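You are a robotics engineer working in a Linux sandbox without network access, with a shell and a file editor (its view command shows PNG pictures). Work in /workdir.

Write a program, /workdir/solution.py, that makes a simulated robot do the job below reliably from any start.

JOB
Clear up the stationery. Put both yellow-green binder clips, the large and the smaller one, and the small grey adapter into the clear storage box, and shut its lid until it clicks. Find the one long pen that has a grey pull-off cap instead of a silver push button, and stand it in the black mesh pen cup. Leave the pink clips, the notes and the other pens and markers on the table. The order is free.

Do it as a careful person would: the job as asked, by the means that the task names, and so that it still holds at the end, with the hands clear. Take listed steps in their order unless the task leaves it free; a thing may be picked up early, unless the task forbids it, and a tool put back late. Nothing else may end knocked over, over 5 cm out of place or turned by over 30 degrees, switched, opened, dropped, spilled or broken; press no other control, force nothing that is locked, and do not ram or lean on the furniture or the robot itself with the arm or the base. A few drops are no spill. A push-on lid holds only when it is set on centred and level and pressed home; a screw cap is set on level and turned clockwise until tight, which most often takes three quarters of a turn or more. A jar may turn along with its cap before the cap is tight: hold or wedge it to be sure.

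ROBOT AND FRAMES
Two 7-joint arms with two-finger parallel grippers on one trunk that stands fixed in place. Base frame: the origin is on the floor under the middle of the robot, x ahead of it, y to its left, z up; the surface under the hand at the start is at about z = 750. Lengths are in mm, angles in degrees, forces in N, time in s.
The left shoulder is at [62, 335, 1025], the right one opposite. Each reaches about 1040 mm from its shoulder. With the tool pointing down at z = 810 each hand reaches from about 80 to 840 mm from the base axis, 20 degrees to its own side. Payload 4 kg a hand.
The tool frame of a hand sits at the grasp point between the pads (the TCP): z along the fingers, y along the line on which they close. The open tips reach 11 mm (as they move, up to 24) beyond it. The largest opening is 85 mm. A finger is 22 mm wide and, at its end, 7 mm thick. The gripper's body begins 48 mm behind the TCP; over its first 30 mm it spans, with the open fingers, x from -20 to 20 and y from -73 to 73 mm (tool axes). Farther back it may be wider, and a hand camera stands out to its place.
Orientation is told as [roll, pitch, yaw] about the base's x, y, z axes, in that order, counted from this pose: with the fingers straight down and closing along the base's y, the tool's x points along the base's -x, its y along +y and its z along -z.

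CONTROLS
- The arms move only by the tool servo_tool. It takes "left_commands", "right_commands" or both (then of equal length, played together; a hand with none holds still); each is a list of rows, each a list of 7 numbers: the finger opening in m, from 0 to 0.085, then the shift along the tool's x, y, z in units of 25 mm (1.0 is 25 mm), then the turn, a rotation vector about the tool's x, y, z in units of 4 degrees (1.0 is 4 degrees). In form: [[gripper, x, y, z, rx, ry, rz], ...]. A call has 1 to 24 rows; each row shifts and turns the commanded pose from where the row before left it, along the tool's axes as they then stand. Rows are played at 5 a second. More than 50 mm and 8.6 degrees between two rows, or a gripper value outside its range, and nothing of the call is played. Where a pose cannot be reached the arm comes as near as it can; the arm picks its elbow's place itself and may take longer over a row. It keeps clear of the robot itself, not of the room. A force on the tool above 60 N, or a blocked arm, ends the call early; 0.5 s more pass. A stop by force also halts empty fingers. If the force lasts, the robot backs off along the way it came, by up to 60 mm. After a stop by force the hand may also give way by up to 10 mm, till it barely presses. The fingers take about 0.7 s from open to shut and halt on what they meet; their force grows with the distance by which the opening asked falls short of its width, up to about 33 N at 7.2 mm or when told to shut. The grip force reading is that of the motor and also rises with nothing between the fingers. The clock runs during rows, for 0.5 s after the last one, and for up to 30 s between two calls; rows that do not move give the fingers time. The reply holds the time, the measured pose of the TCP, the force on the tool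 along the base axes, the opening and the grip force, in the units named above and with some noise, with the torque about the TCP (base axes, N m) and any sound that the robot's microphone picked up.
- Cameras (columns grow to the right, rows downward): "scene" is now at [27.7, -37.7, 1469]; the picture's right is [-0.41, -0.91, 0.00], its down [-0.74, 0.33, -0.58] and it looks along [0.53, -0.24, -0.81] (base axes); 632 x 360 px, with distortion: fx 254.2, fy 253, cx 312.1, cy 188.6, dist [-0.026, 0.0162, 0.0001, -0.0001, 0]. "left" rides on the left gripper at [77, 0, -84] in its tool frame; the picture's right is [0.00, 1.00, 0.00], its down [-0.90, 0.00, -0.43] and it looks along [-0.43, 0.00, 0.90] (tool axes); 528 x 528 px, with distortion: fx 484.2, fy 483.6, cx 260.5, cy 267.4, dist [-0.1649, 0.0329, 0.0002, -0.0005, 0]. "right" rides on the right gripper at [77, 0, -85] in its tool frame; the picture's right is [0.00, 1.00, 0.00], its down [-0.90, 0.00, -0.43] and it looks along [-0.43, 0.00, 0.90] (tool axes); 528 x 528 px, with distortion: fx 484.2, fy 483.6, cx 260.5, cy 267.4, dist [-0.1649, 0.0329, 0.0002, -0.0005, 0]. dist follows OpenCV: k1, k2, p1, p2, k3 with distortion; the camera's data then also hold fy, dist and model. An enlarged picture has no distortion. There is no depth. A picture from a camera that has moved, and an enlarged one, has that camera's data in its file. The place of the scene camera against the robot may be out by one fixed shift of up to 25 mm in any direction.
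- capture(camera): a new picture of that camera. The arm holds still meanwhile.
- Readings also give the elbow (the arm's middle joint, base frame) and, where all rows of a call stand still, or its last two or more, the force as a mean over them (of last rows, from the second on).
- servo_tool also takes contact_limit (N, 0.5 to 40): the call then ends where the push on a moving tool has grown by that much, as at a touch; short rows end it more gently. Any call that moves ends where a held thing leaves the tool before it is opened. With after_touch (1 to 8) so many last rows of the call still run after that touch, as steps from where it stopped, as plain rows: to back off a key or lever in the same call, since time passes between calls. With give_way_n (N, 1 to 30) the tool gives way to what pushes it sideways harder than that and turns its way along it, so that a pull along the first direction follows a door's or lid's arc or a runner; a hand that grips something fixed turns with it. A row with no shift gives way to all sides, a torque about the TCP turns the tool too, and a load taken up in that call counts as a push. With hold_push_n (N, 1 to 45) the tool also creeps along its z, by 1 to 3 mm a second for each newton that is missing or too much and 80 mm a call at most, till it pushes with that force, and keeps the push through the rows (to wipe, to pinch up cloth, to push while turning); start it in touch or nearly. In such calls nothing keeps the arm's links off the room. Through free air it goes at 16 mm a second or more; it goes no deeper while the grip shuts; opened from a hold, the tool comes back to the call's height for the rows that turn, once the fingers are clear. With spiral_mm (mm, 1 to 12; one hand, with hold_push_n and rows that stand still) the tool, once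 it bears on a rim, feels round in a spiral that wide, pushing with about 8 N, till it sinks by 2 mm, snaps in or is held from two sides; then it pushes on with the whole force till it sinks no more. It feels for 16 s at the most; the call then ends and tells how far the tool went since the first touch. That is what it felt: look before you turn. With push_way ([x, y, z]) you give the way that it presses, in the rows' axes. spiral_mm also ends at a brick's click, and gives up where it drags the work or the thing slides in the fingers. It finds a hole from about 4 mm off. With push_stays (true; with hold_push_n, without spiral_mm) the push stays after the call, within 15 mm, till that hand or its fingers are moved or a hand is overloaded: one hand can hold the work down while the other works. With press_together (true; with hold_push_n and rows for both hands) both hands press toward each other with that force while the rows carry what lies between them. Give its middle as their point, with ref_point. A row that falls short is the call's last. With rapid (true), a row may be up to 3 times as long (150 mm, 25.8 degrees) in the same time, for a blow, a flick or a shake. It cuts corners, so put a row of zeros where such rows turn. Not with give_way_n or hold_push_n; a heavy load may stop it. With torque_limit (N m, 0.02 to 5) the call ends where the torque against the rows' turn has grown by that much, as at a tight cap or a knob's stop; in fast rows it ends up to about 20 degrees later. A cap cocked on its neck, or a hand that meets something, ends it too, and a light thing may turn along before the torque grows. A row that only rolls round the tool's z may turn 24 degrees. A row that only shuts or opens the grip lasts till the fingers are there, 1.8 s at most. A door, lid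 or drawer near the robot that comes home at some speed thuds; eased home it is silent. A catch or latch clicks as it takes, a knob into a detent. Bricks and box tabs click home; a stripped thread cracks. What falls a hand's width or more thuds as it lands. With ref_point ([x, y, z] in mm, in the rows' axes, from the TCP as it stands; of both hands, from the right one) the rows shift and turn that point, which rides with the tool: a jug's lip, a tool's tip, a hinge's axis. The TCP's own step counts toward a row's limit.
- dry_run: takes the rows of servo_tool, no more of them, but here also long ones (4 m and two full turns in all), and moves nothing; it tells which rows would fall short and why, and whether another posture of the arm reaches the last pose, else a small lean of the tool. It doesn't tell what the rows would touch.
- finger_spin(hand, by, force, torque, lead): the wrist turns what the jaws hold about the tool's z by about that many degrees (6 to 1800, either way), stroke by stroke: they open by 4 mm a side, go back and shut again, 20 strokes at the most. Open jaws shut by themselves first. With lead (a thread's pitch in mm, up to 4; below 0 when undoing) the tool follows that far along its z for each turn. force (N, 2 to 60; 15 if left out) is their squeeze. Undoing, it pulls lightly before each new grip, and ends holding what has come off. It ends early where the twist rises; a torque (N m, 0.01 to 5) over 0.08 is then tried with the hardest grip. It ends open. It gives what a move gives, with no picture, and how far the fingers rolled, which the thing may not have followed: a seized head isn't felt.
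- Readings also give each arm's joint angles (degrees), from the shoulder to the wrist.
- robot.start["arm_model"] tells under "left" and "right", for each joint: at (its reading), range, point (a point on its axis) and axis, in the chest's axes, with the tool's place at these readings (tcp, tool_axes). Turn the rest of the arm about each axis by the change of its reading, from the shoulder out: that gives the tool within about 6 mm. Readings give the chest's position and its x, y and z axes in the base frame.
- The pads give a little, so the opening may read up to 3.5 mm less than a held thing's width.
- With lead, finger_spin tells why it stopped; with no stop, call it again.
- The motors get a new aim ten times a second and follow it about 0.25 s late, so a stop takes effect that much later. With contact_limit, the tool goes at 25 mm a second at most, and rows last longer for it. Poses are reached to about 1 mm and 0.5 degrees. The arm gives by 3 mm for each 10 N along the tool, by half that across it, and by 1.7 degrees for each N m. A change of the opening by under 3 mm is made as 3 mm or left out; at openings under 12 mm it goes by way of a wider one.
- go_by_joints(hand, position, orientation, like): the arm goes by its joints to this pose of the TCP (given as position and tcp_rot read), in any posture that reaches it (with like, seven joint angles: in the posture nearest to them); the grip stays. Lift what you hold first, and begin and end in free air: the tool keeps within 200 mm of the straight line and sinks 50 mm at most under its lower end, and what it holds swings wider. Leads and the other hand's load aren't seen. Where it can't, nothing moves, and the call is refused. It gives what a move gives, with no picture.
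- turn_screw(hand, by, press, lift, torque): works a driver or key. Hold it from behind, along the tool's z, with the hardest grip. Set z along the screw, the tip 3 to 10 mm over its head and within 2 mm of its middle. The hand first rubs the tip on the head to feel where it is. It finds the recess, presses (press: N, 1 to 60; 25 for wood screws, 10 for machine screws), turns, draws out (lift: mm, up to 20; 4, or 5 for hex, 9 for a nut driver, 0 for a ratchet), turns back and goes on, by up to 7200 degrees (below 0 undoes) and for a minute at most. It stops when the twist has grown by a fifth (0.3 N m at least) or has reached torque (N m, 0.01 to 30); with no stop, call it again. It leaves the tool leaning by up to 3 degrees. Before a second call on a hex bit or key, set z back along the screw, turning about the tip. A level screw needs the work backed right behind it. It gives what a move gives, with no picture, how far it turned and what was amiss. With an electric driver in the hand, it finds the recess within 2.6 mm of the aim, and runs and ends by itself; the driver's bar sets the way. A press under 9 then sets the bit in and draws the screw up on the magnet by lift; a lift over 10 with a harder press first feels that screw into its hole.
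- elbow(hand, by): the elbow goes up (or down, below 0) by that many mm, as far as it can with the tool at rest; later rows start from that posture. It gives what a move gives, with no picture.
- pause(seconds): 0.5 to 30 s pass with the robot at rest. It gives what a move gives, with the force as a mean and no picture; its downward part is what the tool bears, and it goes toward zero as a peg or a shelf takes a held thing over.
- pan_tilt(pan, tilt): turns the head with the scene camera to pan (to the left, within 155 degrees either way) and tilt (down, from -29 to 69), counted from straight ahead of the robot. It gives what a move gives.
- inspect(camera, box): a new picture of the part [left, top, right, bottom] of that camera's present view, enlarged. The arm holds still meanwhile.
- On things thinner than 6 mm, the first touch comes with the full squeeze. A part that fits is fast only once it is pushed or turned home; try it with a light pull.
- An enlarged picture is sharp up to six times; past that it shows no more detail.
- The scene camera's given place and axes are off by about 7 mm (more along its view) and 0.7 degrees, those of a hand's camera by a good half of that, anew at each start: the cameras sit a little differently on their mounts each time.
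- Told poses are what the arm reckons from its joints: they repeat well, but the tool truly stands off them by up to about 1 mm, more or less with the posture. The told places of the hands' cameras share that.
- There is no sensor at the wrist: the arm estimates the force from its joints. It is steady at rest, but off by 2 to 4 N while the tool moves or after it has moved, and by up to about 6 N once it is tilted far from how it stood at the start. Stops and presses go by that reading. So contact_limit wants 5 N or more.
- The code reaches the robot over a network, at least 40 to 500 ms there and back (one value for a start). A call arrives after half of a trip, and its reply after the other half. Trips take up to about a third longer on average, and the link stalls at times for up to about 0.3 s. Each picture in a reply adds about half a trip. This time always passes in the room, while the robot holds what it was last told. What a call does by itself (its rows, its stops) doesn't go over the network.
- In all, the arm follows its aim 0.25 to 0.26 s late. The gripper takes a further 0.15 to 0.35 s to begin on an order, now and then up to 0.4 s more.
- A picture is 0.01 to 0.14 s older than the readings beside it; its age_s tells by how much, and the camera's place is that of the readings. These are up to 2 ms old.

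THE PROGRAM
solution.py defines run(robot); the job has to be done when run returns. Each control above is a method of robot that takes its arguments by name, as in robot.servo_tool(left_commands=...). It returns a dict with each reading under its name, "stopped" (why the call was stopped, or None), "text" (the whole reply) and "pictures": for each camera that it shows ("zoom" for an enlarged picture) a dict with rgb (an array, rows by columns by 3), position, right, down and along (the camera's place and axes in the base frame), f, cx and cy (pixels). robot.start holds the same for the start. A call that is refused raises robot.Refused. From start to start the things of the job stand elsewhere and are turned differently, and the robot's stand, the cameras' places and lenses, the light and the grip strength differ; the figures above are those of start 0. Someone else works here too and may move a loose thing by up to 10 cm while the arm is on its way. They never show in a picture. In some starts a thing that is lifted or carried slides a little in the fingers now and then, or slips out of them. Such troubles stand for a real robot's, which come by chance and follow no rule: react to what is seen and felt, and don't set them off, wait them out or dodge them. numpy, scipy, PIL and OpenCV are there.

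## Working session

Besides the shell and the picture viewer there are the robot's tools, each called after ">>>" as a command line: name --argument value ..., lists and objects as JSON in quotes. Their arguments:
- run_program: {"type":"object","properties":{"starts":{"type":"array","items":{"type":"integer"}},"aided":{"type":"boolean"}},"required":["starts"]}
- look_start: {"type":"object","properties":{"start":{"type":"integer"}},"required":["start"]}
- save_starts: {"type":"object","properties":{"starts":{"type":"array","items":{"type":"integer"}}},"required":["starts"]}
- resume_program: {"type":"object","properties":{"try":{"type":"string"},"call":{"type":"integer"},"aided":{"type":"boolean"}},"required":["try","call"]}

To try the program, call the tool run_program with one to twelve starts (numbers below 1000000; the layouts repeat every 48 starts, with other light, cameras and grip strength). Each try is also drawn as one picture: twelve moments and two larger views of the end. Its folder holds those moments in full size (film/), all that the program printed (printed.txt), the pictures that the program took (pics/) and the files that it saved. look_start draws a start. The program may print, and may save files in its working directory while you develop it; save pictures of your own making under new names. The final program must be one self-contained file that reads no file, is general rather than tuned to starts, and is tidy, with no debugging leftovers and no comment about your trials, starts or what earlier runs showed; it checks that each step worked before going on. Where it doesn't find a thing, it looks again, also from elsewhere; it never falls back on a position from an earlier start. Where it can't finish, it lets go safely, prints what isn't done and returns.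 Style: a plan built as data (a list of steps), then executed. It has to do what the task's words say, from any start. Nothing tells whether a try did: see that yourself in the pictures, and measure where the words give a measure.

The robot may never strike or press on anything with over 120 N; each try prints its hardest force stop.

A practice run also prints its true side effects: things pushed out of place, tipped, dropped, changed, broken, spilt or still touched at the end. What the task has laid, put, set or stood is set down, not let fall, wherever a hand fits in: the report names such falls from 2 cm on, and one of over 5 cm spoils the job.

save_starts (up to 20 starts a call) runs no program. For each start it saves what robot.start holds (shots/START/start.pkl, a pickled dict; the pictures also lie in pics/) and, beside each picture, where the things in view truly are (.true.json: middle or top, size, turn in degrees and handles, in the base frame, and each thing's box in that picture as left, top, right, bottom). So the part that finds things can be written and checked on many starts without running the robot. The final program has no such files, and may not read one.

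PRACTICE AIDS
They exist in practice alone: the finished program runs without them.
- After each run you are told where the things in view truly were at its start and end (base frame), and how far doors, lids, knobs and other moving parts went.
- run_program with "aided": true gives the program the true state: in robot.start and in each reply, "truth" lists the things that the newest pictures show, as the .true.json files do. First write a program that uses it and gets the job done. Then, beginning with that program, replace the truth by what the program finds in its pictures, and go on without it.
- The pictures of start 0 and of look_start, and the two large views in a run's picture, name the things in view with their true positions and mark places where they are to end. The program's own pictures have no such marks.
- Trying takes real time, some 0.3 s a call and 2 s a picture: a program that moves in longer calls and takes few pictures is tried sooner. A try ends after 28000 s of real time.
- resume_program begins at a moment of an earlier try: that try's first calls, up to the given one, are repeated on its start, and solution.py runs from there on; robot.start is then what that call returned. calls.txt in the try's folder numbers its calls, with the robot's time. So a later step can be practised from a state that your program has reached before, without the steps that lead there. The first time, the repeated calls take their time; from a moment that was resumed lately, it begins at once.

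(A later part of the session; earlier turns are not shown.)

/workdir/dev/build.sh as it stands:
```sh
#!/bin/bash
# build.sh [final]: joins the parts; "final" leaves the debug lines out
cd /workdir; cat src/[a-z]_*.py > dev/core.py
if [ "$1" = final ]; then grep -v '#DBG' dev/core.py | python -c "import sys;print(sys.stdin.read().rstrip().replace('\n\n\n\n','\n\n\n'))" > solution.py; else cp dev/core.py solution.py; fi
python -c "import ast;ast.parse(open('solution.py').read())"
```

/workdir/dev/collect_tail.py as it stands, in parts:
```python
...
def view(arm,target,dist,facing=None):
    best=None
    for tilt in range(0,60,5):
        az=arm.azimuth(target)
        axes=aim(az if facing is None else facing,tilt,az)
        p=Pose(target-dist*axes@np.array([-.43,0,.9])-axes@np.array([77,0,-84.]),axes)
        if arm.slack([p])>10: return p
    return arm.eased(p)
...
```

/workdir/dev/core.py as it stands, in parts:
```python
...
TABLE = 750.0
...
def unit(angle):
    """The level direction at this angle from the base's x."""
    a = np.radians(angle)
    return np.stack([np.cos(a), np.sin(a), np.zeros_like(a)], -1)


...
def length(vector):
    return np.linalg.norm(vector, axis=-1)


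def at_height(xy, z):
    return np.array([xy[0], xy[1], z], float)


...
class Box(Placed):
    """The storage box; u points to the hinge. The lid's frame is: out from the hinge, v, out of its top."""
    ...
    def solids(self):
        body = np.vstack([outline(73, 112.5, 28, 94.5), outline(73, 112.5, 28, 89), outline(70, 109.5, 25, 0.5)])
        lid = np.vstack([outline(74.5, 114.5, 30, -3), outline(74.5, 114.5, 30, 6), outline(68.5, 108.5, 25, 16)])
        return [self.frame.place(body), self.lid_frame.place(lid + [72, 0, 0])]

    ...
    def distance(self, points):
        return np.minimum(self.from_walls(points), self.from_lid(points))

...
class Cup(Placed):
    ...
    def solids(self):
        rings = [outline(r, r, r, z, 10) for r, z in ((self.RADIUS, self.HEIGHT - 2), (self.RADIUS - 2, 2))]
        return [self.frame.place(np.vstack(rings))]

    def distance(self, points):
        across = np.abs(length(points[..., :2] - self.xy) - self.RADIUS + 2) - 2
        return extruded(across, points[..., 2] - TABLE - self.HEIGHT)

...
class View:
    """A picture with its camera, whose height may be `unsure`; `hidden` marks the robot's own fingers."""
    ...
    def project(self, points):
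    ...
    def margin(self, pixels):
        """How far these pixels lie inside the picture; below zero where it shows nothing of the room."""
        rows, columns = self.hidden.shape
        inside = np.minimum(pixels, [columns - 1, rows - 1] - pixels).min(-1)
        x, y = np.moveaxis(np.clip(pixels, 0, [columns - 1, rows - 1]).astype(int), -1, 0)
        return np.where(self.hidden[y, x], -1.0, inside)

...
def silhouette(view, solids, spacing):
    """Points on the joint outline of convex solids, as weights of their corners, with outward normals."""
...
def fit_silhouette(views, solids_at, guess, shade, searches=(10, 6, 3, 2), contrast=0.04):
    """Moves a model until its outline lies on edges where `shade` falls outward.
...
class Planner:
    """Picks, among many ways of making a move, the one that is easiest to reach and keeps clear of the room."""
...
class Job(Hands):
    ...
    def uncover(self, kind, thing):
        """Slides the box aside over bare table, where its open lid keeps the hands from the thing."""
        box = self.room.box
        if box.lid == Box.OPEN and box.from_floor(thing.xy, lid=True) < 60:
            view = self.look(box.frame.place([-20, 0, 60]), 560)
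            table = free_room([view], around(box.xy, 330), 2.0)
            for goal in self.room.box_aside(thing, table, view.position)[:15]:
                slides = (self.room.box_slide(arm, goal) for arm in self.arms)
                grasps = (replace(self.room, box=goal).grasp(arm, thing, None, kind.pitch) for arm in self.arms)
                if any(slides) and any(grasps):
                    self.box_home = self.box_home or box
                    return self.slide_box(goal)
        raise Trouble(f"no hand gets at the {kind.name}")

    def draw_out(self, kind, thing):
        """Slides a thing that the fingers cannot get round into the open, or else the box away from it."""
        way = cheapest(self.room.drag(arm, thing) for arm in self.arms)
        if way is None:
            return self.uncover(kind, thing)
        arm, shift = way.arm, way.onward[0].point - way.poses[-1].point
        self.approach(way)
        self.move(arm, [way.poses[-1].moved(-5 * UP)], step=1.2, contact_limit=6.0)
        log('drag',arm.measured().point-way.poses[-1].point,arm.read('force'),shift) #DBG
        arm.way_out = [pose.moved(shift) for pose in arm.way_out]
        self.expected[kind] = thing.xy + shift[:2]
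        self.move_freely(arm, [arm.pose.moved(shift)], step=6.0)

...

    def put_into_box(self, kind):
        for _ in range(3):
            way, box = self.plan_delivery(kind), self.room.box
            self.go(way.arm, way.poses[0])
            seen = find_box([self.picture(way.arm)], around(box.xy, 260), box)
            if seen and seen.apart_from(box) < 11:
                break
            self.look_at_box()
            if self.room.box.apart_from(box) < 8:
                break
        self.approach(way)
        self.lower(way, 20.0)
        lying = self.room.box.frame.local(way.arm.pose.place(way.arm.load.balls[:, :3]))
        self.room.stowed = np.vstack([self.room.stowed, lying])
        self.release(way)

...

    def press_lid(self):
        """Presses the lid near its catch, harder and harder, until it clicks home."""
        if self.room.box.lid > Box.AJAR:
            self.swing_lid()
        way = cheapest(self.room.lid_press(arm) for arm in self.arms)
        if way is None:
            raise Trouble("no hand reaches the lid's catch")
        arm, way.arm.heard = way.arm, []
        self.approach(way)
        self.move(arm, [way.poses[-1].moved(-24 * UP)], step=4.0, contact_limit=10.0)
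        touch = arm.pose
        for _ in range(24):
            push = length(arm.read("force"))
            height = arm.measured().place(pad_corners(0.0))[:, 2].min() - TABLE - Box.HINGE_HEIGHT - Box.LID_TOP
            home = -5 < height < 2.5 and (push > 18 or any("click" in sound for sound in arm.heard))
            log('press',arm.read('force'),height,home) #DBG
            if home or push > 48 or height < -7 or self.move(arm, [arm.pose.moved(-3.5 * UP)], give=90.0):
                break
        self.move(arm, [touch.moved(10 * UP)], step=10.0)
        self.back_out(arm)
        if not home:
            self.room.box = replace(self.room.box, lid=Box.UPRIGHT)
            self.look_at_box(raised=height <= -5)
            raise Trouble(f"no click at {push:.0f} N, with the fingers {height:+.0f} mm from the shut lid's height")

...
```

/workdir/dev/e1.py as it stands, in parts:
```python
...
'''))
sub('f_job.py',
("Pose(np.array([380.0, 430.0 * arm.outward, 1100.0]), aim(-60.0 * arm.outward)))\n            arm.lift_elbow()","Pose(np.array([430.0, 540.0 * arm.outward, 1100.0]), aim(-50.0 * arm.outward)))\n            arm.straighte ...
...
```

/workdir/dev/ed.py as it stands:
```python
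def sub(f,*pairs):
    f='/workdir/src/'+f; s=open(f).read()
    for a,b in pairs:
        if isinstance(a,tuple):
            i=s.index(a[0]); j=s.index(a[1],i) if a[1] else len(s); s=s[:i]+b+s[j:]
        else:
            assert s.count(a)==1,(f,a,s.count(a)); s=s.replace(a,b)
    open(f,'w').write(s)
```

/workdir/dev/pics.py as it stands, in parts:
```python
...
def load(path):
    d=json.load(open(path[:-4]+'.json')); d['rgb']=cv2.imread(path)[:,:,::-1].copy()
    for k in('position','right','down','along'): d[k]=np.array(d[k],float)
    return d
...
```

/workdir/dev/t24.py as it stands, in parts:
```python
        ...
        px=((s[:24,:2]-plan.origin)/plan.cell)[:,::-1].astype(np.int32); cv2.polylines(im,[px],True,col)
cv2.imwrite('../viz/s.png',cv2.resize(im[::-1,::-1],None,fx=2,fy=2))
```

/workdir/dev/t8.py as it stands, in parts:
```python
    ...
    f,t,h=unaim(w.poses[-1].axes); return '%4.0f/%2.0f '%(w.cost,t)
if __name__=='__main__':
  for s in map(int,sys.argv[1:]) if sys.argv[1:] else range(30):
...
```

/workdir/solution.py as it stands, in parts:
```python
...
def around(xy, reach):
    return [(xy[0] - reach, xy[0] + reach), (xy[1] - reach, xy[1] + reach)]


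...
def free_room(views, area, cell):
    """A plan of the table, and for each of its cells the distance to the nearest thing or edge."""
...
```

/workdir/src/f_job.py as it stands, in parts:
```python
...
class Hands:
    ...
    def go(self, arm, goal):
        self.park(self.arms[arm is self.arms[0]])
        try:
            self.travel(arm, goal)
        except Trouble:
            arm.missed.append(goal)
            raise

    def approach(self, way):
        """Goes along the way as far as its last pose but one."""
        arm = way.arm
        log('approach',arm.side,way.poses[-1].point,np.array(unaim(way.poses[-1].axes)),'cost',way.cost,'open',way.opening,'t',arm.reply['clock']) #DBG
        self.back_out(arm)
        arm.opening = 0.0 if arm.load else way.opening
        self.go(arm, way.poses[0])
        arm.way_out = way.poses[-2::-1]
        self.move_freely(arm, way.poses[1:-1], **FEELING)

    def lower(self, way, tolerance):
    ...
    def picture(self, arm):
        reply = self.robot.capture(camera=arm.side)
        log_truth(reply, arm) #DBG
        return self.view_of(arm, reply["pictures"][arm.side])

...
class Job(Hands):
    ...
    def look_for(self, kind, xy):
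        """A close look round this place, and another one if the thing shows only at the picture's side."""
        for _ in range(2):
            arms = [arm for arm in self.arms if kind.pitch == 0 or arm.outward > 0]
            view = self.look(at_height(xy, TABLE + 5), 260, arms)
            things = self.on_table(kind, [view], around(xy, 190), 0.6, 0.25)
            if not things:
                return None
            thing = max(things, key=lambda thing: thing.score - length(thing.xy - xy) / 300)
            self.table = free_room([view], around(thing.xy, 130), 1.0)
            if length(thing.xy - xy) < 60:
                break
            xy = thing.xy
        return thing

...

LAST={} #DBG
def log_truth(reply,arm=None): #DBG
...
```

View /workdir/viz/s.png

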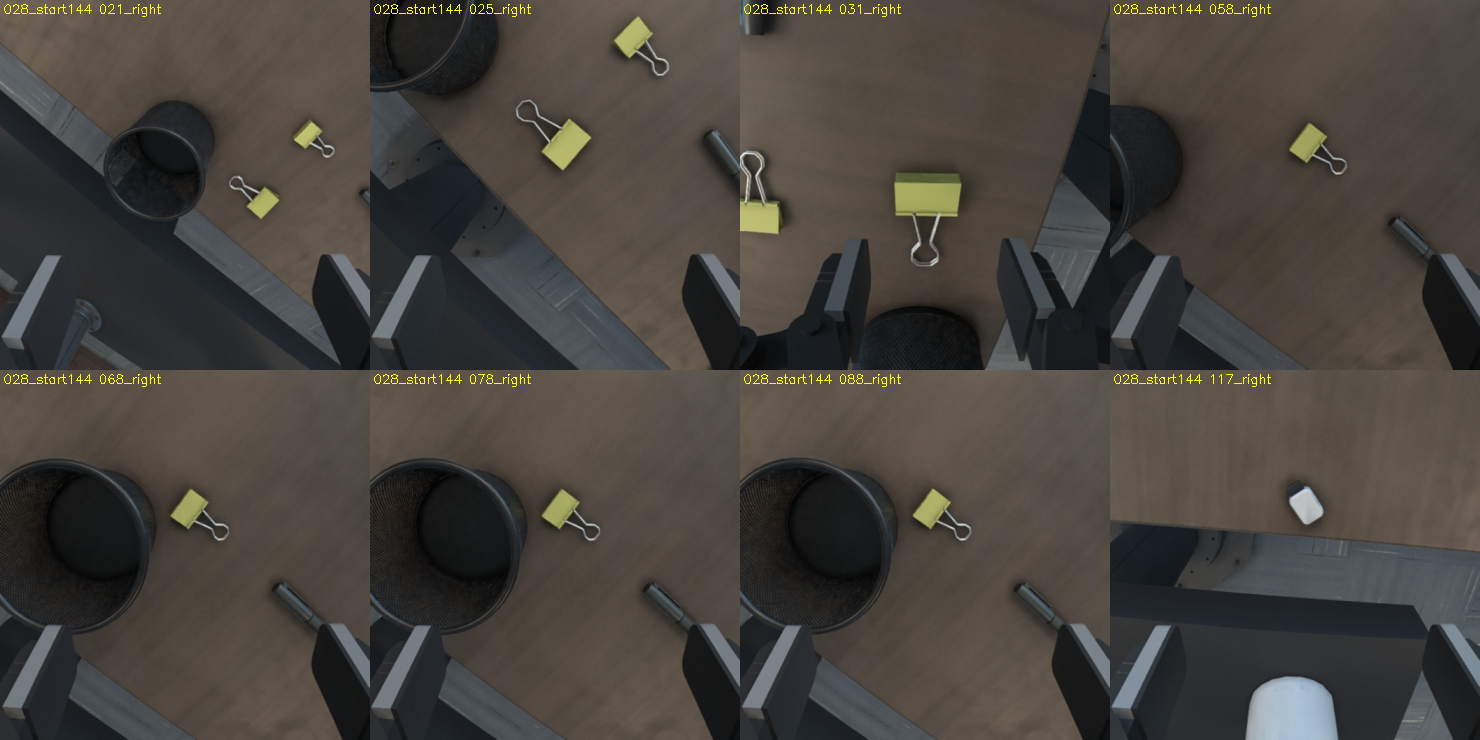

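```bash
cd /workdir && cp solution.py dev/final_v2.py && cd dev && cat > e2.py <<'EOF'
from ed import sub
sub('f_job.py',
 ('''        self.go(arm, way.poses[0])
        arm.way_out = way.poses[-2::-1]
''','''        self.go(arm, way.poses[0])
        import pickle,sys; v=self.picture(arm); N.append(1); pickle.dump((sys._getframe(1).f_code.co_name,v.data,v.position,v.hidden,vars(self.room.box),self.room.cup and self.room.cup.xy,way.poses[-1].point,getattr(self,'tv',None)),open('ap%02d.pkl'%len(N),'wb')) #DBG
        arm.way_out = way.poses[-2::-1]
'''),
 ('''            self.table = free_room([view], around(thing.xy, 130), 1.0)
''','''            self.table = free_room([view], around(thing.xy, 130), 1.0)
            self.tv=(view.data,view.position,view.hidden,thing.xy) #DBG
'''),
 ('LAST={} #DBG','LAST={}; N=[] #DBG'))
EOF
python3 e2.py && cd .. && dev/build.sh && cat dev/faults2.py | head -40
```

```text
# ---- fault injection (test only)
F={'n':0,'relay':set(),'box':0}
_grasp=Job.grasp
def grasp(self,kind,thing,way):
    _grasp(self,kind,thing,way)
    F['n']+=1; arm=way.arm
    if kind is ADAPTERS and 'a' not in F:
        F['a']=1
        self.move(arm,[arm.pose.moved(-55*UP)])
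        log('FAULT drop',kind.name,arm.pose.point)
        arm.grip(45); arm.grip(0); self.move(arm,[arm.pose.moved(55*UP)])
    if kind is not ADAPTERS and kind.name not in F['relay']:
        F['relay'].add(kind.name); log('FAULT relay',kind.name)
        self.expected[kind]=self.set_down(arm)
        raise Trouble('test relay')
    if kind is CLIPS and not F['box']:
        F['box']=1; b=self.room.box; self.room.box=replace(b,xy=b.xy+[-50,60],yaw=b.yaw+10); log('FAULT box')
    if kind is PENS:
        self.room.cup=Cup(self.room.cup.xy+[60,-70]); log('FAULT cup')
Job.grasp=grasp
```

>>> run_program --starts '[144,40,22,34,45,7]' --aided true

```text
start 144: the program ran to its end; ended at 276 s after 162 calls; force stops 0; side effects: none; picture: runs/029_start144/film.png
truly, at the start (base frame, mm): large binder clip middle [332.0, -43.0, 754.0], turned 98.0 degrees; storage box middle [717.0, -109.0, 798.0], turned 41.0 degrees; medium binder clip middle [421.0, -16.0, 753.0], turned -85.0 degrees; adapter middle [294.0, -317.0, 756.0], turned -141.0 degrees; storage box lid middle [826.0, -14.0, 827.0], turned to 182.3 degrees (shut 0.0, open 182.0); capped pen middle [420.0, -185.0, 755.0], turned 0.0 degrees; pen cup middle [317.0, 80.0, 799.0], turned -150.0 degrees; black pen button middle [572.0, 128.0, 756.0], slid to -0.0 (shut 0.0, open 7.0); medium green clip jaw middle [421.0, -17.0, 756.0], turned to -0.0 degrees (shut 0.0, open 36.0); memo note middle [607.0, 143.0, 750.0], its own corners [[588.0, 93.0, 750.0], [658.0, 124.0, 750.0], [627.0, 193.0, 750.0], [557.0, 163.0, 750.0]], 100% lying open; upper medium green clip handle middle [423.0, -40.0, 754.0], turned to -0.0 degrees (shut 0.0, open 163.0); memo note middle [596.0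, 245.0, 750.0], its own corners [[628.0, 202.0, 750.0], [640.0, 277.0, 750.0], [564.0, 289.0, 750.0], [553.0, 214.0, 750.0]], 100% lying open; upper large green clip handle middle [327.0, -13.0, 754.0], turned to -0.0 degrees (shut 0.0, open 162.0); lower medium green clip handle middle [423.0, -40.0, 751.0], turned to -0.0 degrees (shut 0.0, open 163.0); gel pen middle [638.0, 158.0, 755.0], turned 113.0 degrees; pen cap middle [421.0, -129.0, 755.0], turned 0.0 degrees
truly, at the end (base frame, mm): storage box middle [718.0, -112.0, 798.0], turned 41.0 degrees; adapter middle [742.0, -164.0, 759.0], turned -137.0 degrees; storage box lid middle [716.0, -114.0, 855.0], turned to -0.0 degrees (shut 0.0, open 182.0); capped pen middle [317.0, 80.0, 819.0], turned -166.0 degrees; pen cup middle [317.0, 80.0, 799.0], turned -150.0 degrees; phone middle [590.0, -382.0, 754.0], turned 84.0 degrees; black pen refill middle [610.0, 331.0, 753.0], slid to -0.0 (shut 0.0, open 7.0)
truly, parts that move: storage box lid turns from 0 (shut) to 182 (open) degrees: 182.3 at the start, -0 to 182.3 on the way, -0 at the end; black pen button slides from 0 (shut) to 7 (open) mm: -0 at the start, -0 to -0 on the way, -0 at the end; medium green clip jaw turns from 0 (shut) to 36 (open) degrees: -0 at the start, -0 to -0 on the way, -0 at the end; upper medium green clip handle turns from 0 (shut) to 163 (open) degrees: -0 at the start, -0 to -0 on the way, -0 at the end; upper large green clip handle turns from 0 (shut) to 162 (open) degrees: -0 at the start, -0 to -0 on the way, -0 at the end; lower medium green clip handle turns from 0 (shut) to 163 (open) degrees: -0 at the start, -0 to -0 on the way, -0 at the end; large green clip jaw turns from 0 (shut) to 36 (open) degrees: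 -0 at the start, -0 to -0 on the way, -0 at the end; black pen refill slides from 0 (shut) to 7 (open) mm: -0 at the start, -0 to -0 on the way, -0 at the end
Done.

start 40: the program ran to its end; ended at 378 s after 200 calls; force stops 0; side effects: none; picture: runs/029_start40/film.png
truly, at the start (base frame, mm): large binder clip middle [669.0, 87.0, 754.0], turned 140.0 degrees; storage box middle [759.0, -101.0, 798.0], turned -161.0 degrees; medium binder clip middle [534.0, 132.0, 753.0], turned -22.0 degrees; adapter middle [585.0, -101.0, 756.0], turned -88.0 degrees; storage box lid middle [622.0, -148.0, 827.0], turned to 182.3 degrees (shut 0.0, open 182.0); capped pen middle [520.0, -185.0, 755.0], turned 0.0 degrees; pen cup middle [482.0, 474.0, 799.0], turned -140.0 degrees; medium green clip jaw middle [535.0, 131.0, 756.0], turned to -0.0 degrees (shut 0.0, open 36.0); upper medium green clip handle middle [555.0, 123.0, 754.0], turned to -0.0 degrees (shut 0.0, open 163.0); lower medium green clip handle middle [555.0, 123.0, 751.0], turned to -0.0 degrees (shut 0.0, open 163.0); upper large green clip handle middle [646.0, 106.0, 754.0], turned to -0.0 degrees (shut 0.0, open 162.0)
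truly, at the end (base frame, mm): large binder clip middle [755.0, -29.0, 757.0], turned 154.0 degrees; storage box middle [762.0, -101.0, 798.0], turned -159.0 degrees; medium binder clip middle [786.0, -102.0, 756.0], turned -10.0 degrees; adapter middle [747.0, -107.0, 759.0], turned -159.0 degrees; storage box lid middle [764.0, -100.0, 855.0], turned to -0.0 degrees (shut 0.0, open 182.0); capped pen middle [486.0, 474.0, 819.0], turned -97.0 degrees; pen cup middle [482.0, 474.0, 799.0], turned -140.0 degrees; pen cap middle [486.0, 473.0, 875.0], turned -97.0 degrees
truly, parts that move: storage box lid turns from 0 (shut) to 182 (open) degrees: 182.3 at the start, -0 to 182.3 on the way, -0 at the end; medium green clip jaw turns from 0 (shut) to 36 (open) degrees: -0 at the start, -0 to -0 on the way, -0 at the end; upper medium green clip handle turns from 0 (shut) to 163 (open) degrees: -0 at the start, -0 to -0 on the way, -0 at the end; lower medium green clip handle turns from 0 (shut) to 163 (open) degrees: -0 at the start, -0 to -0 on the way, -0 at the end; upper large green clip handle turns from 0 (shut) to 162 (open) degrees: -0 at the start, -0 to -0 on the way, -0 at the end; large green clip jaw turns from 0 (shut) to 36 (open) degrees: -0 at the start, -0 to -0 on the way, -0 at the end; lower large green clip handle turns from 0 (shut) to 162 (open) degrees: -0 at the start, -0 to -0 on the way, -0 at the end; black pen button slides from 0 (shut) to 7 (open) mm: -0 at the start, -0 to -0 on the way, -0 at the end
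Done.

start 22: the program ran to its end; ended at 349 s after 183 calls; force stops 0; side effects: none; picture: runs/029_start22/film.png
truly, at the start (base frame, mm): large binder clip middle [732.0, 21.0, 754.0], turned -138.0 degrees; storage box middle [829.0, -188.0, 798.0], turned 4.0 degrees; medium binder clip middle [365.0, 76.0, 753.0], turned 37.0 degrees; adapter middle [358.0, -75.0, 756.0], turned 135.0 degrees; storage box lid middle [974.0, -178.0, 827.0], turned to 182.3 degrees (shut 0.0, open 182.0); capped pen middle [470.0, -235.0, 755.0], turned 0.0 degrees; pen cup middle [551.0, 299.0, 799.0], turned 2.0 degrees; medium green clip jaw middle [365.0, 77.0, 756.0], turned to -0.0 degrees (shut 0.0, open 36.0); upper medium green clip handle middle [383.0, 90.0, 754.0], turned to -0.0 degrees (shut 0.0, open 163.0); lower medium green clip handle middle [383.0, 90.0, 751.0], turned to -0.0 degrees (shut 0.0, open 163.0)
truly, at the end (base frame, mm): storage box middle [829.0, -192.0, 798.0], turned 23.0 degrees; adapter middle [853.0, -153.0, 759.0], turned -154.0 degrees; storage box lid middle [827.0, -193.0, 855.0], turned to -0.0 degrees (shut 0.0, open 182.0); capped pen middle [553.0, 299.0, 819.0], turned -26.0 degrees; pen cup middle [551.0, 299.0, 799.0], turned 2.0 degrees; pen cap middle [554.0, 299.0, 875.0], turned -26.0 degrees; phone middle [640.0, -432.0, 754.0], turned 84.0 degrees
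truly, parts that move: storage box lid turns from 0 (shut) to 182 (open) degrees: 182.3 at the start, -0 to 182.3 on the way, -0 at the end; medium green clip jaw turns from 0 (shut) to 36 (open) degrees: -0 at the start, -0 to -0 on the way, -0 at the end; upper medium green clip handle turns from 0 (shut) to 163 (open) degrees: -0 at the start, -0 to -0 on the way, -0 at the end; lower medium green clip handle turns from 0 (shut) to 163 (open) degrees: -0 at the start, -0 to -0 on the way, -0 at the end; small pink clip jaw turns from 0 (shut) to 36 (open) degrees: -0 at the start, -0 to -0 on the way, -0 at the end; upper small pink clip handle turns from 0 (shut) to 165 (open) degrees: -0 at the start, -0 to -0 on the way, -0 at the end; black pen button slides from 0 (shut) to 7 (open) mm: -0 at the start, -0 to -0 on the way, -0 at the end; lower small pink clip handle turns from 0 (shut) to 165 (open) degrees: -0 at the start, -0 to -0 on the way, -0 at the end
Done.

start 34: the program ran to its end; ended at 335 s after 210 calls; force stops 0; side effects: none; picture: runs/029_start34/film.png
truly, at the start (base frame, mm): large binder clip middle [427.0, 148.0, 754.0], turned 66.0 degrees; storage box middle [828.0, -220.0, 798.0], turned -42.0 degrees; medium binder clip middle [567.0, -213.0, 753.0], turned 105.0 degrees; adapter middle [476.0, -189.0, 756.0], turned -87.0 degrees; storage box lid middle [935.0, -318.0, 827.0], turned to 182.3 degrees (shut 0.0, open 182.0); capped pen middle [520.0, -235.0, 755.0], turned 0.0 degrees; pen cup middle [512.0, 127.0, 799.0], turned 12.0 degrees
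truly, at the end (base frame, mm): storage box middle [830.0, -217.0, 798.0], turned -41.0 degrees; adapter middle [852.0, -153.0, 759.0], turned -48.0 degrees; storage box lid middle [829.0, -216.0, 855.0], turned to -0.0 degrees (shut 0.0, open 182.0); capped pen middle [510.0, 128.0, 819.0], turned -48.0 degrees; pen cup middle [512.0, 127.0, 799.0], turned 12.0 degrees; phone middle [690.0, -432.0, 754.0], turned 84.0 degrees
truly, parts that move: storage box lid turns from 0 (shut) to 182 (open) degrees: 182.3 at the start, -0 to 182.3 on the way, -0 at the end; medium green clip jaw turns from 0 (shut) to 36 (open) degrees: -0 at the start, -0 to -0 on the way, -0 at the end; large green clip jaw turns from 0 (shut) to 36 (open) degrees: -0 at the start, -0 to -0 on the way, -0 at the end; black pen button slides from 0 (shut) to 7 (open) mm: -0 at the start, -0 to -0 on the way, -0 at the end; upper large green clip handle turns from 0 (shut) to 162 (open) degrees: -0 at the start, -0 to -0 on the way, -0 at the end; lower large green clip handle turns from 0 (shut) to 162 (open) degrees: -0 at the start, -0 to -0 on the way, -0 at the end; upper medium green clip handle turns from 0 (shut) to 163 (open) degrees: -0 at the start, -0 to -0 on the way, -0 at the end; lower medium green clip handle turns from 0 (shut) to 163 (open) degrees: -0 at the start, -0 to -0 on the way, -0 at the end
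Done.

start 45: the program ran to its end; ended at 301 s after 169 calls; force stops 0; side effects: none; picture: runs/029_start45/film.png
truly, at the start (base frame, mm): large binder clip middle [417.0, 146.0, 754.0], turned -9.0 degrees; storage box middle [636.0, -185.0, 798.0], turned 164.0 degrees; medium binder clip middle [400.0, -83.0, 753.0], turned 137.0 degrees; adapter middle [624.0, 14.0, 756.0], turned 32.0 degrees; storage box lid middle [496.0, -145.0, 827.0], turned to 182.3 degrees (shut 0.0, open 182.0); capped pen middle [470.0, -235.0, 755.0], turned 0.0 degrees; pen cup middle [548.0, 345.0, 799.0], turned 163.0 degrees; large green clip jaw middle [419.0, 146.0, 758.0], turned to -0.0 degrees (shut 0.0, open 36.0); upper large green clip handle middle [447.0, 142.0, 754.0], turned to -0.0 degrees (shut 0.0, open 162.0); lower large green clip handle middle [447.0, 142.0, 752.0], turned to -0.0 degrees (shut 0.0, open 162.0); upper medium green clip handle middle [383.0, -67.0, 754.0], turned to -0.0 degrees (shut 0.0, open 163.0); lower medium green clip handle middle [383.0, -67.0, 751.0], turned to -0.0 degrees (shut 0.0, open 163.0); medium green clip jaw middle [399.0, -82.0, 756.0], turned to -0.0 degrees (shut 0.0, open 36.0)
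truly, at the end (base frame, mm): storage box middle [636.0, -187.0, 798.0], turned 165.0 degrees; adapter middle [648.0, -135.0, 759.0], turned 27.0 degrees; storage box lid middle [638.0, -187.0, 855.0], turned to -0.0 degrees (shut 0.0, open 182.0); capped pen middle [546.0, 353.0, 819.0], turned -14.0 degrees; pen cup middle [548.0, 345.0, 799.0], turned 163.0 degrees; pen cap middle [547.0, 353.0, 875.0], turned -14.0 degrees; phone middle [640.0, -432.0, 754.0], turned 84.0 degrees
truly, parts that move: storage box lid turns from 0 (shut) to 182 (open) degrees: 182.3 at the start, -0 to 182.3 on the way, -0 at the end; large green clip jaw turns from 0 (shut) to 36 (open) degrees: -0 at the start, -0 to -0 on the way, -0 at the end; upper large green clip handle turns from 0 (shut) to 162 (open) degrees: -0 at the start, -0 to -0 on the way, -0 at the end; lower large green clip handle turns from 0 (shut) to 162 (open) degrees: -0 at the start, -0 to -0 on the way, -0 at the end; upper medium green clip handle turns from 0 (shut) to 163 (open) degrees: -0 at the start, -0 to -0 on the way, -0 at the end; lower medium green clip handle turns from 0 (shut) to 163 (open) degrees: -0 at the start, -0 to -0 on the way, -0 at the end; medium green clip jaw turns from 0 (shut) to 36 (open) degrees: -0 at the start, -0 to -0 on the way, -0 at the end; small pink clip jaw turns from 0 (shut) to 36 (open) degrees: -0 at the start, -0 to -0 on the way, -0 at the end
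Done.

start 7: the program ran to its end; ended at 302 s after 160 calls; force stops 0; side effects: none; picture: runs/029_start7/film.png
truly, at the start (base frame, mm): large binder clip middle [504.0, -162.0, 754.0], turned 97.0 degrees; storage box middle [775.0, -155.0, 798.0], turned 152.0 degrees; medium binder clip middle [447.0, -300.0, 753.0], turned 112.0 degrees; adapter middle [495.0, -398.0, 756.0], turned 78.0 degrees; storage box lid middle [646.0, -87.0, 827.0], turned to 182.3 degrees (shut 0.0, open 182.0); capped pen middle [520.0, -285.0, 755.0], turned 0.0 degrees; pen cup middle [485.0, 367.0, 799.0], turned -119.0 degrees; medium green clip jaw middle [446.0, -300.0, 756.0], turned to -0.0 degrees (shut 0.0, open 36.0); upper medium green clip handle middle [438.0, -279.0, 754.0], turned to -0.0 degrees (shut 0.0, open 163.0); lower medium green clip handle middle [438.0, -279.0, 751.0], turned to -0.0 degrees (shut 0.0, open 163.0); pen cap middle [521.0, -229.0, 755.0], turned 0.0 degrees
truly, at the end (base frame, mm): large binder clip middle [781.0, -155.0, 757.0], turned 11.0 degrees; storage box middle [776.0, -155.0, 798.0], turned 152.0 degrees; adapter middle [785.0, -187.0, 759.0], turned 35.0 degrees; storage box lid middle [778.0, -156.0, 855.0], turned to -0.0 degrees (shut 0.0, open 182.0); capped pen middle [490.0, 369.0, 819.0], turned -106.0 degrees; pen cup middle [485.0, 367.0, 799.0], turned -119.0 degrees; pen cap middle [489.0, 368.0, 875.0], turned -106.0 degrees; phone middle [690.0, -482.0, 754.0], turned 84.0 degrees
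truly, parts that move: storage box lid turns from 0 (shut) to 182 (open) degrees: 182.3 at the start, -0 to 182.3 on the way, -0 at the end; medium green clip jaw turns from 0 (shut) to 36 (open) degrees: -0 at the start, -0 to -0 on the way, -0 at the end; upper medium green clip handle turns from 0 (shut) to 163 (open) degrees: -0 at the start, -0 to -0 on the way, -0 at the end; lower medium green clip handle turns from 0 (shut) to 163 (open) degrees: -0 at the start, -0 to -0 on the way, -0 at the end; large green clip jaw turns from 0 (shut) to 36 (open) degrees: -0 at the start, -0 to -0 on the way, -0 at the end; upper large green clip handle turns from 0 (shut) to 162 (open) degrees: -0 at the start, -0 to -0 on the way, -0 at the end; lower large green clip handle turns from 0 (shut) to 162 (open) degrees: -0 at the start, -0 to -0 on the way, -0 at the end; black pen button slides from 0 (shut) to 7 (open) mm: -0 at the start, -0 to -0 on the way, -0 at the end
Done.
```

```bash
cd /workdir/dev && cat > t26.py <<'EOF'
import core,glob,sys,pickle
from core import *
core.log=lambda *a:None
def mk(data,pos,hid):
    v=View(data); v.position=pos; v.hidden=hid; return v
def items():
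    for f in sorted(glob.glob('../runs/029_start*/ap*.pkl')):
        who,data,pos,hid,b,c,goal,tv=pickle.load(open(f,'rb'))
        yield f,who,mk(data,pos,hid),Box(**b),Cup(c),goal,tv
if __name__=='__main__':
    ims=[]
    for f,who,v,box,cup,goal,tv in items():
        if not any(s in f for s in sys.argv[1:]): continue
        im=np.ascontiguousarray(v.data['rgb'][:,:,::-1])
        for t,col in((box,(0,255,255)),(cup,(0,255,0))):
            w,n=silhouette(v,t.solids(),5.0); px=v.project(w@np.vstack(t.solids()))
            for p in px[v.margin(px)>0]: cv2.circle(im,tuple(p.astype(int)),2,col,-1)
        cv2.putText(im,f[17:-4]+' '+who,(4,24),0,.8,(0,0,255),2); ims.append(cv2.resize(im,(264,264),interpolation=cv2.INTER_AREA))
    while len(ims)%6: ims.append(0*ims[0])
    cv2.imwrite('../viz/s.png',np.vstack([np.hstack(ims[i:i+6]) for i in range(0,len(ims),6)]))
EOF
python3 t26.py start40 start34
```

```text
(no output)
```

View /workdir/viz/s.png

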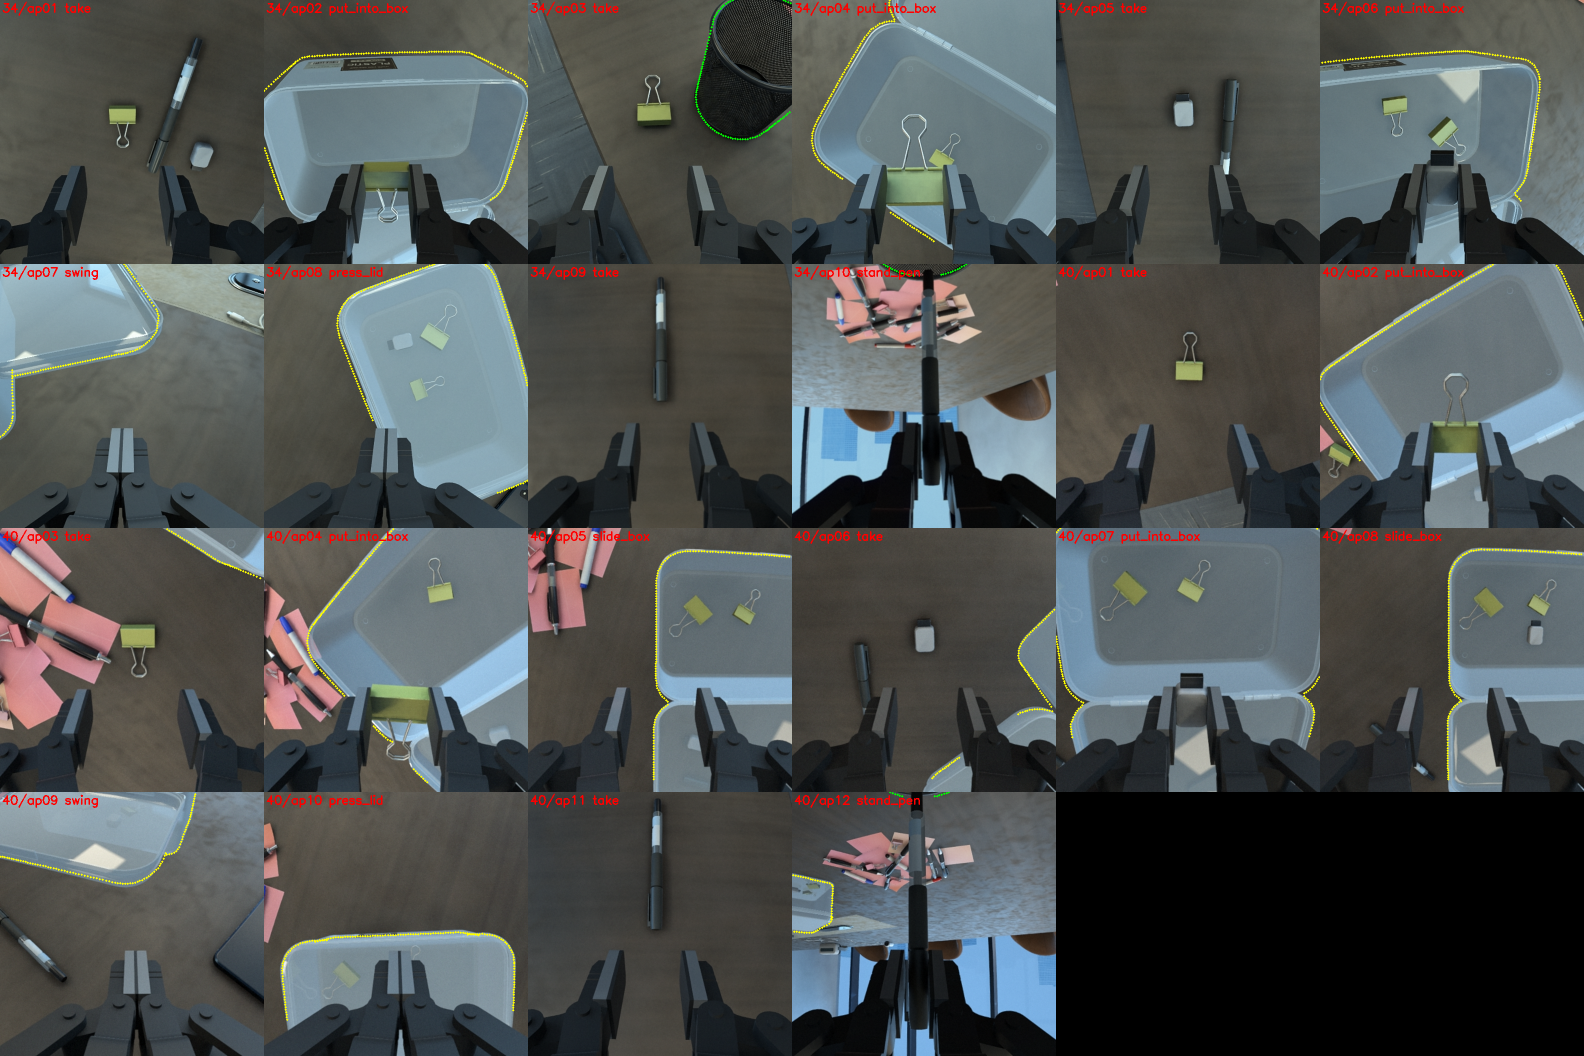

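```bash
cd /workdir/dev && cat > t27.py <<'EOF'
from t26 import *
def test(view,thing,shade):
    solids=thing.solids()
    w,_=silhouette(view,solids,5.0); n=(view.margin(view.project(w@np.vstack(solids)))>25).sum()
    if n<1: return n,0,0
    shift,share=fit_silhouette([view],lambda s:[x+at_height(s,0) for x in solids],(0,0),shade,(24,12,6,3))
    return n,share,length(shift)
def arrived(view,tv,box,cup):
    old=mk(*tv[:3]); area=around(tv[3],130)
    plan,free=free_room([old],area,1.0); now,free2=free_room([view],area,1.0)
    spots=plan.points[::4,::4][((free>8)&ndimage.binary_erosion(now.seen,iterations=6)&(free2==0))[::4,::4]]
    eye=view.position
    sights=spots+np.linspace(0,110,12)[:,None,None]*(eye-spots)/(eye[2]-TABLE)
    return len(spots)*16,(Planner(box,cup).distance(sights).min(0)>12).sum()*16
for f,who,v,box,cup,goal,tv in items():
    out=[]
    for t,shade in((box,(0,0,1)),(cup,(-.4,-.4,-.2))):
        n,share,d=test(v,t,shade)
        if n>0 or (who in('put_into_box','swing','press_lid','slide_box') and t is box):
            r=[test(v,replace(t,xy=t.xy+k*unit(a)[:2]),shade) for k in(25,50,90) for a in range(0,360,60)]
            out.append('%s n%3d share %.2f d %4.1f | '%(type(t).__name__,n,share,d)+''.join('.' if m<40 else 'X' if s<.5 or e>11 else 'o' for m,s,e in r))
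    print(f[17:-4],'%-12s'%who,*out,arrived(v,tv,box,cup) if who in('take','draw_out') else '')
EOF
python3 t27.py
```

```text
144/ap01 take         Cup n 55 share 1.00 d  5.9 | XXXXXX..X.XX....XX (0, np.int64(0))
144/ap02 put_into_box Box n111 share 0.86 d  7.2 | oXXXXXXXXX.XXXXX.X 
144/ap03 take         Cup n 32 share 0.71 d  3.5 | X....XX...XXX....X (0, np.int64(0))
144/ap04 put_into_box Box n 75 share 0.72 d  2.8 | .XXX..XXXX.XXXXX.X 
144/ap05 take         (0, np.int64(0))
144/ap06 put_into_box Box n104 share 0.97 d  3.2 | XXXXXXXXoXXXXXXXXX 
144/ap07 swing        Box n 96 share 0.80 d  5.6 | XXXXXXXXXXXXXXXX.X 
144/ap08 press_lid    Box n105 share 0.72 d  2.1 | XXXXXXXXXXXXXXXXXX 
144/ap09 take         (0, np.int64(0))
144/ap10 stand_pen    Cup n 18 share 0.00 d  0.0 | ..........X.....XX 
22/ap01 take         (0, np.int64(0))
22/ap02 put_into_box Box n 71 share 0.83 d  3.4 | XXXXXXXXX.XXXXX.XX 
22/ap03 take         Box n 24 share 0.00 d  0.0 | .X.....XX....XXX.. (0, np.int64(0))
22/ap04 put_into_box Box n100 share 0.79 d  4.1 | XXXX..XXXXXXXXXXXX 
22/ap05 take         (0, np.int64(0))
22/ap06 put_into_box Box n 97 share 0.82 d  2.6 | X..XXXXXXXXXXXX.XX 
22/ap07 slide_box    Box n 98 share 0.95 d  3.4 | XXXXXXXXXXXXXXXXXX 
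22/ap08 swing        Box n125 share 0.56 d  2.0 | XXXXXoXXXXoXXXXX.X 
22/ap09 press_lid    Box n139 share 0.71 d  1.8 | XXXXXXXXXXXXXXXXXX 
22/ap10 take         (0, np.int64(0))
22/ap11 stand_pen    
34/ap01 take         (0, np.int64(0))
34/ap02 put_into_box Box n134 share 0.79 d  3.7 | XXXXXXXXXXoXXXXXXX 
34/ap03 take         Cup n 82 share 0.62 d  2.7 | XXXXXXoXXXXX.XXXX. (384, np.int64(0))
34/ap04 put_into_box Box n107 share 0.94 d  3.0 | XXXXXXXXXXXXXXXXXX 
34/ap05 take         (0, np.int64(0))
34/ap06 put_into_box Box n142 share 0.97 d  3.6 | XXXXXoXXXXXXXXXXXX 
34/ap07 swing        Box n 91 share 0.88 d  4.0 | XoXXXXXXXXXXXX.XXX 
34/ap08 press_lid    Box n106 share 0.99 d  2.3 | XXXXXXXXXXXXXXXXXX 
34/ap09 take         (0, np.int64(0))
34/ap10 stand_pen    
40/ap01 take         (0, np.int64(0))
40/ap02 put_into_box Box n 92 share 0.86 d  3.6 | XXoXXoXXXXXXXXXXXX 
40/ap03 take         Box n 32 share 0.82 d  7.7 | .XX....XXX...XXX.. (32, np.int64(0))
40/ap04 put_into_box Box n102 share 0.90 d  3.4 | XXoXXXXXXXXXXXXXXX 
40/ap05 slide_box    Box n134 share 0.99 d  2.2 | XXXXXXXXXXXXXXXXXX 
40/ap06 take         Box n 65 share 0.90 d  3.0 | .XXXX...XXX...XX.. (0, np.int64(0))
40/ap07 put_into_box Box n 27 share 0.61 d  2.9 | X.XXXXX.XXXXXXXXXX 
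40/ap08 slide_box    Box n135 share 0.96 d  2.0 | XXXXXXXXXXXXXXXXXX 
40/ap09 swing        Box n 88 share 0.82 d  3.4 | XooXXXXXXXXXXXXXXX 
40/ap10 press_lid    Box n158 share 0.46 d  4.0 | XXXXXXXXXXXXXXX..X 
40/ap11 take         (1088, np.int64(1088))
40/ap12 stand_pen    Box n 40 share 0.88 d 16.1 | XXo...XXX...XXX... 
45/ap01 take         Box n 84 share 0.72 d  3.1 | XXXXXX.XXXX..XXXX. (0, np.int64(0))
45/ap02 put_into_box Box n 75 share 0.71 d  1.8 | XXXXXXXXXXXXXXXXXX 
45/ap03 take         (0, np.int64(0))
45/ap04 put_into_box Box n 90 share 0.98 d  2.0 | XXXXoXXXXXX.XXXXXX 
45/ap05 take         Box n 49 share 0.71 d  2.5 | XXXX..XXXX..XXXX.. (0, np.int64(0))
45/ap06 put_into_box Box n107 share 0.81 d  2.3 | XXXXXXXXXXXXXXXXXX 
45/ap07 swing        Box n103 share 0.72 d  2.3 | XXXXXXXXXXXXoXXXX. 
45/ap08 press_lid    Box n156 share 0.70 d  6.3 | XoXXXXXXXXXXXXXXXX 
45/ap09 take         Box n 80 share 1.00 d  5.1 | XoXXXX.XXXX...XXX. (0, np.int64(0))
45/ap10 stand_pen    
7/ap01 take         Box n 58 share 0.90 d  3.0 | XXXXXX..XXXX..XXX. (672, np.int64(0))
7/ap02 put_into_box Box n111 share 0.78 d  4.1 | XXXXXXXXXXoXXXXXXX 
7/ap03 take         (0, np.int64(0))
7/ap04 put_into_box Box n 86 share 0.92 d  7.4 | XoXXoXXXXXoXXXXXXX 
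7/ap05 take         (0, np.int64(0))
7/ap06 put_into_box Box n104 share 0.86 d  4.6 | XXXXXXXXXXXXXXXXXX 
7/ap07 swing        Box n109 share 0.87 d  1.8 | ooXXooXXXXXXXXXXXX 
7/ap08 press_lid    Box n129 share 0.57 d  2.7 | XXXXXXXXXXXXXX..XX 
7/ap09 take         (0, np.int64(0))
7/ap10 stand_pen    Box n101 share 0.85 d  9.5 | XXXXXXXXXXXXXXXXXX 
```

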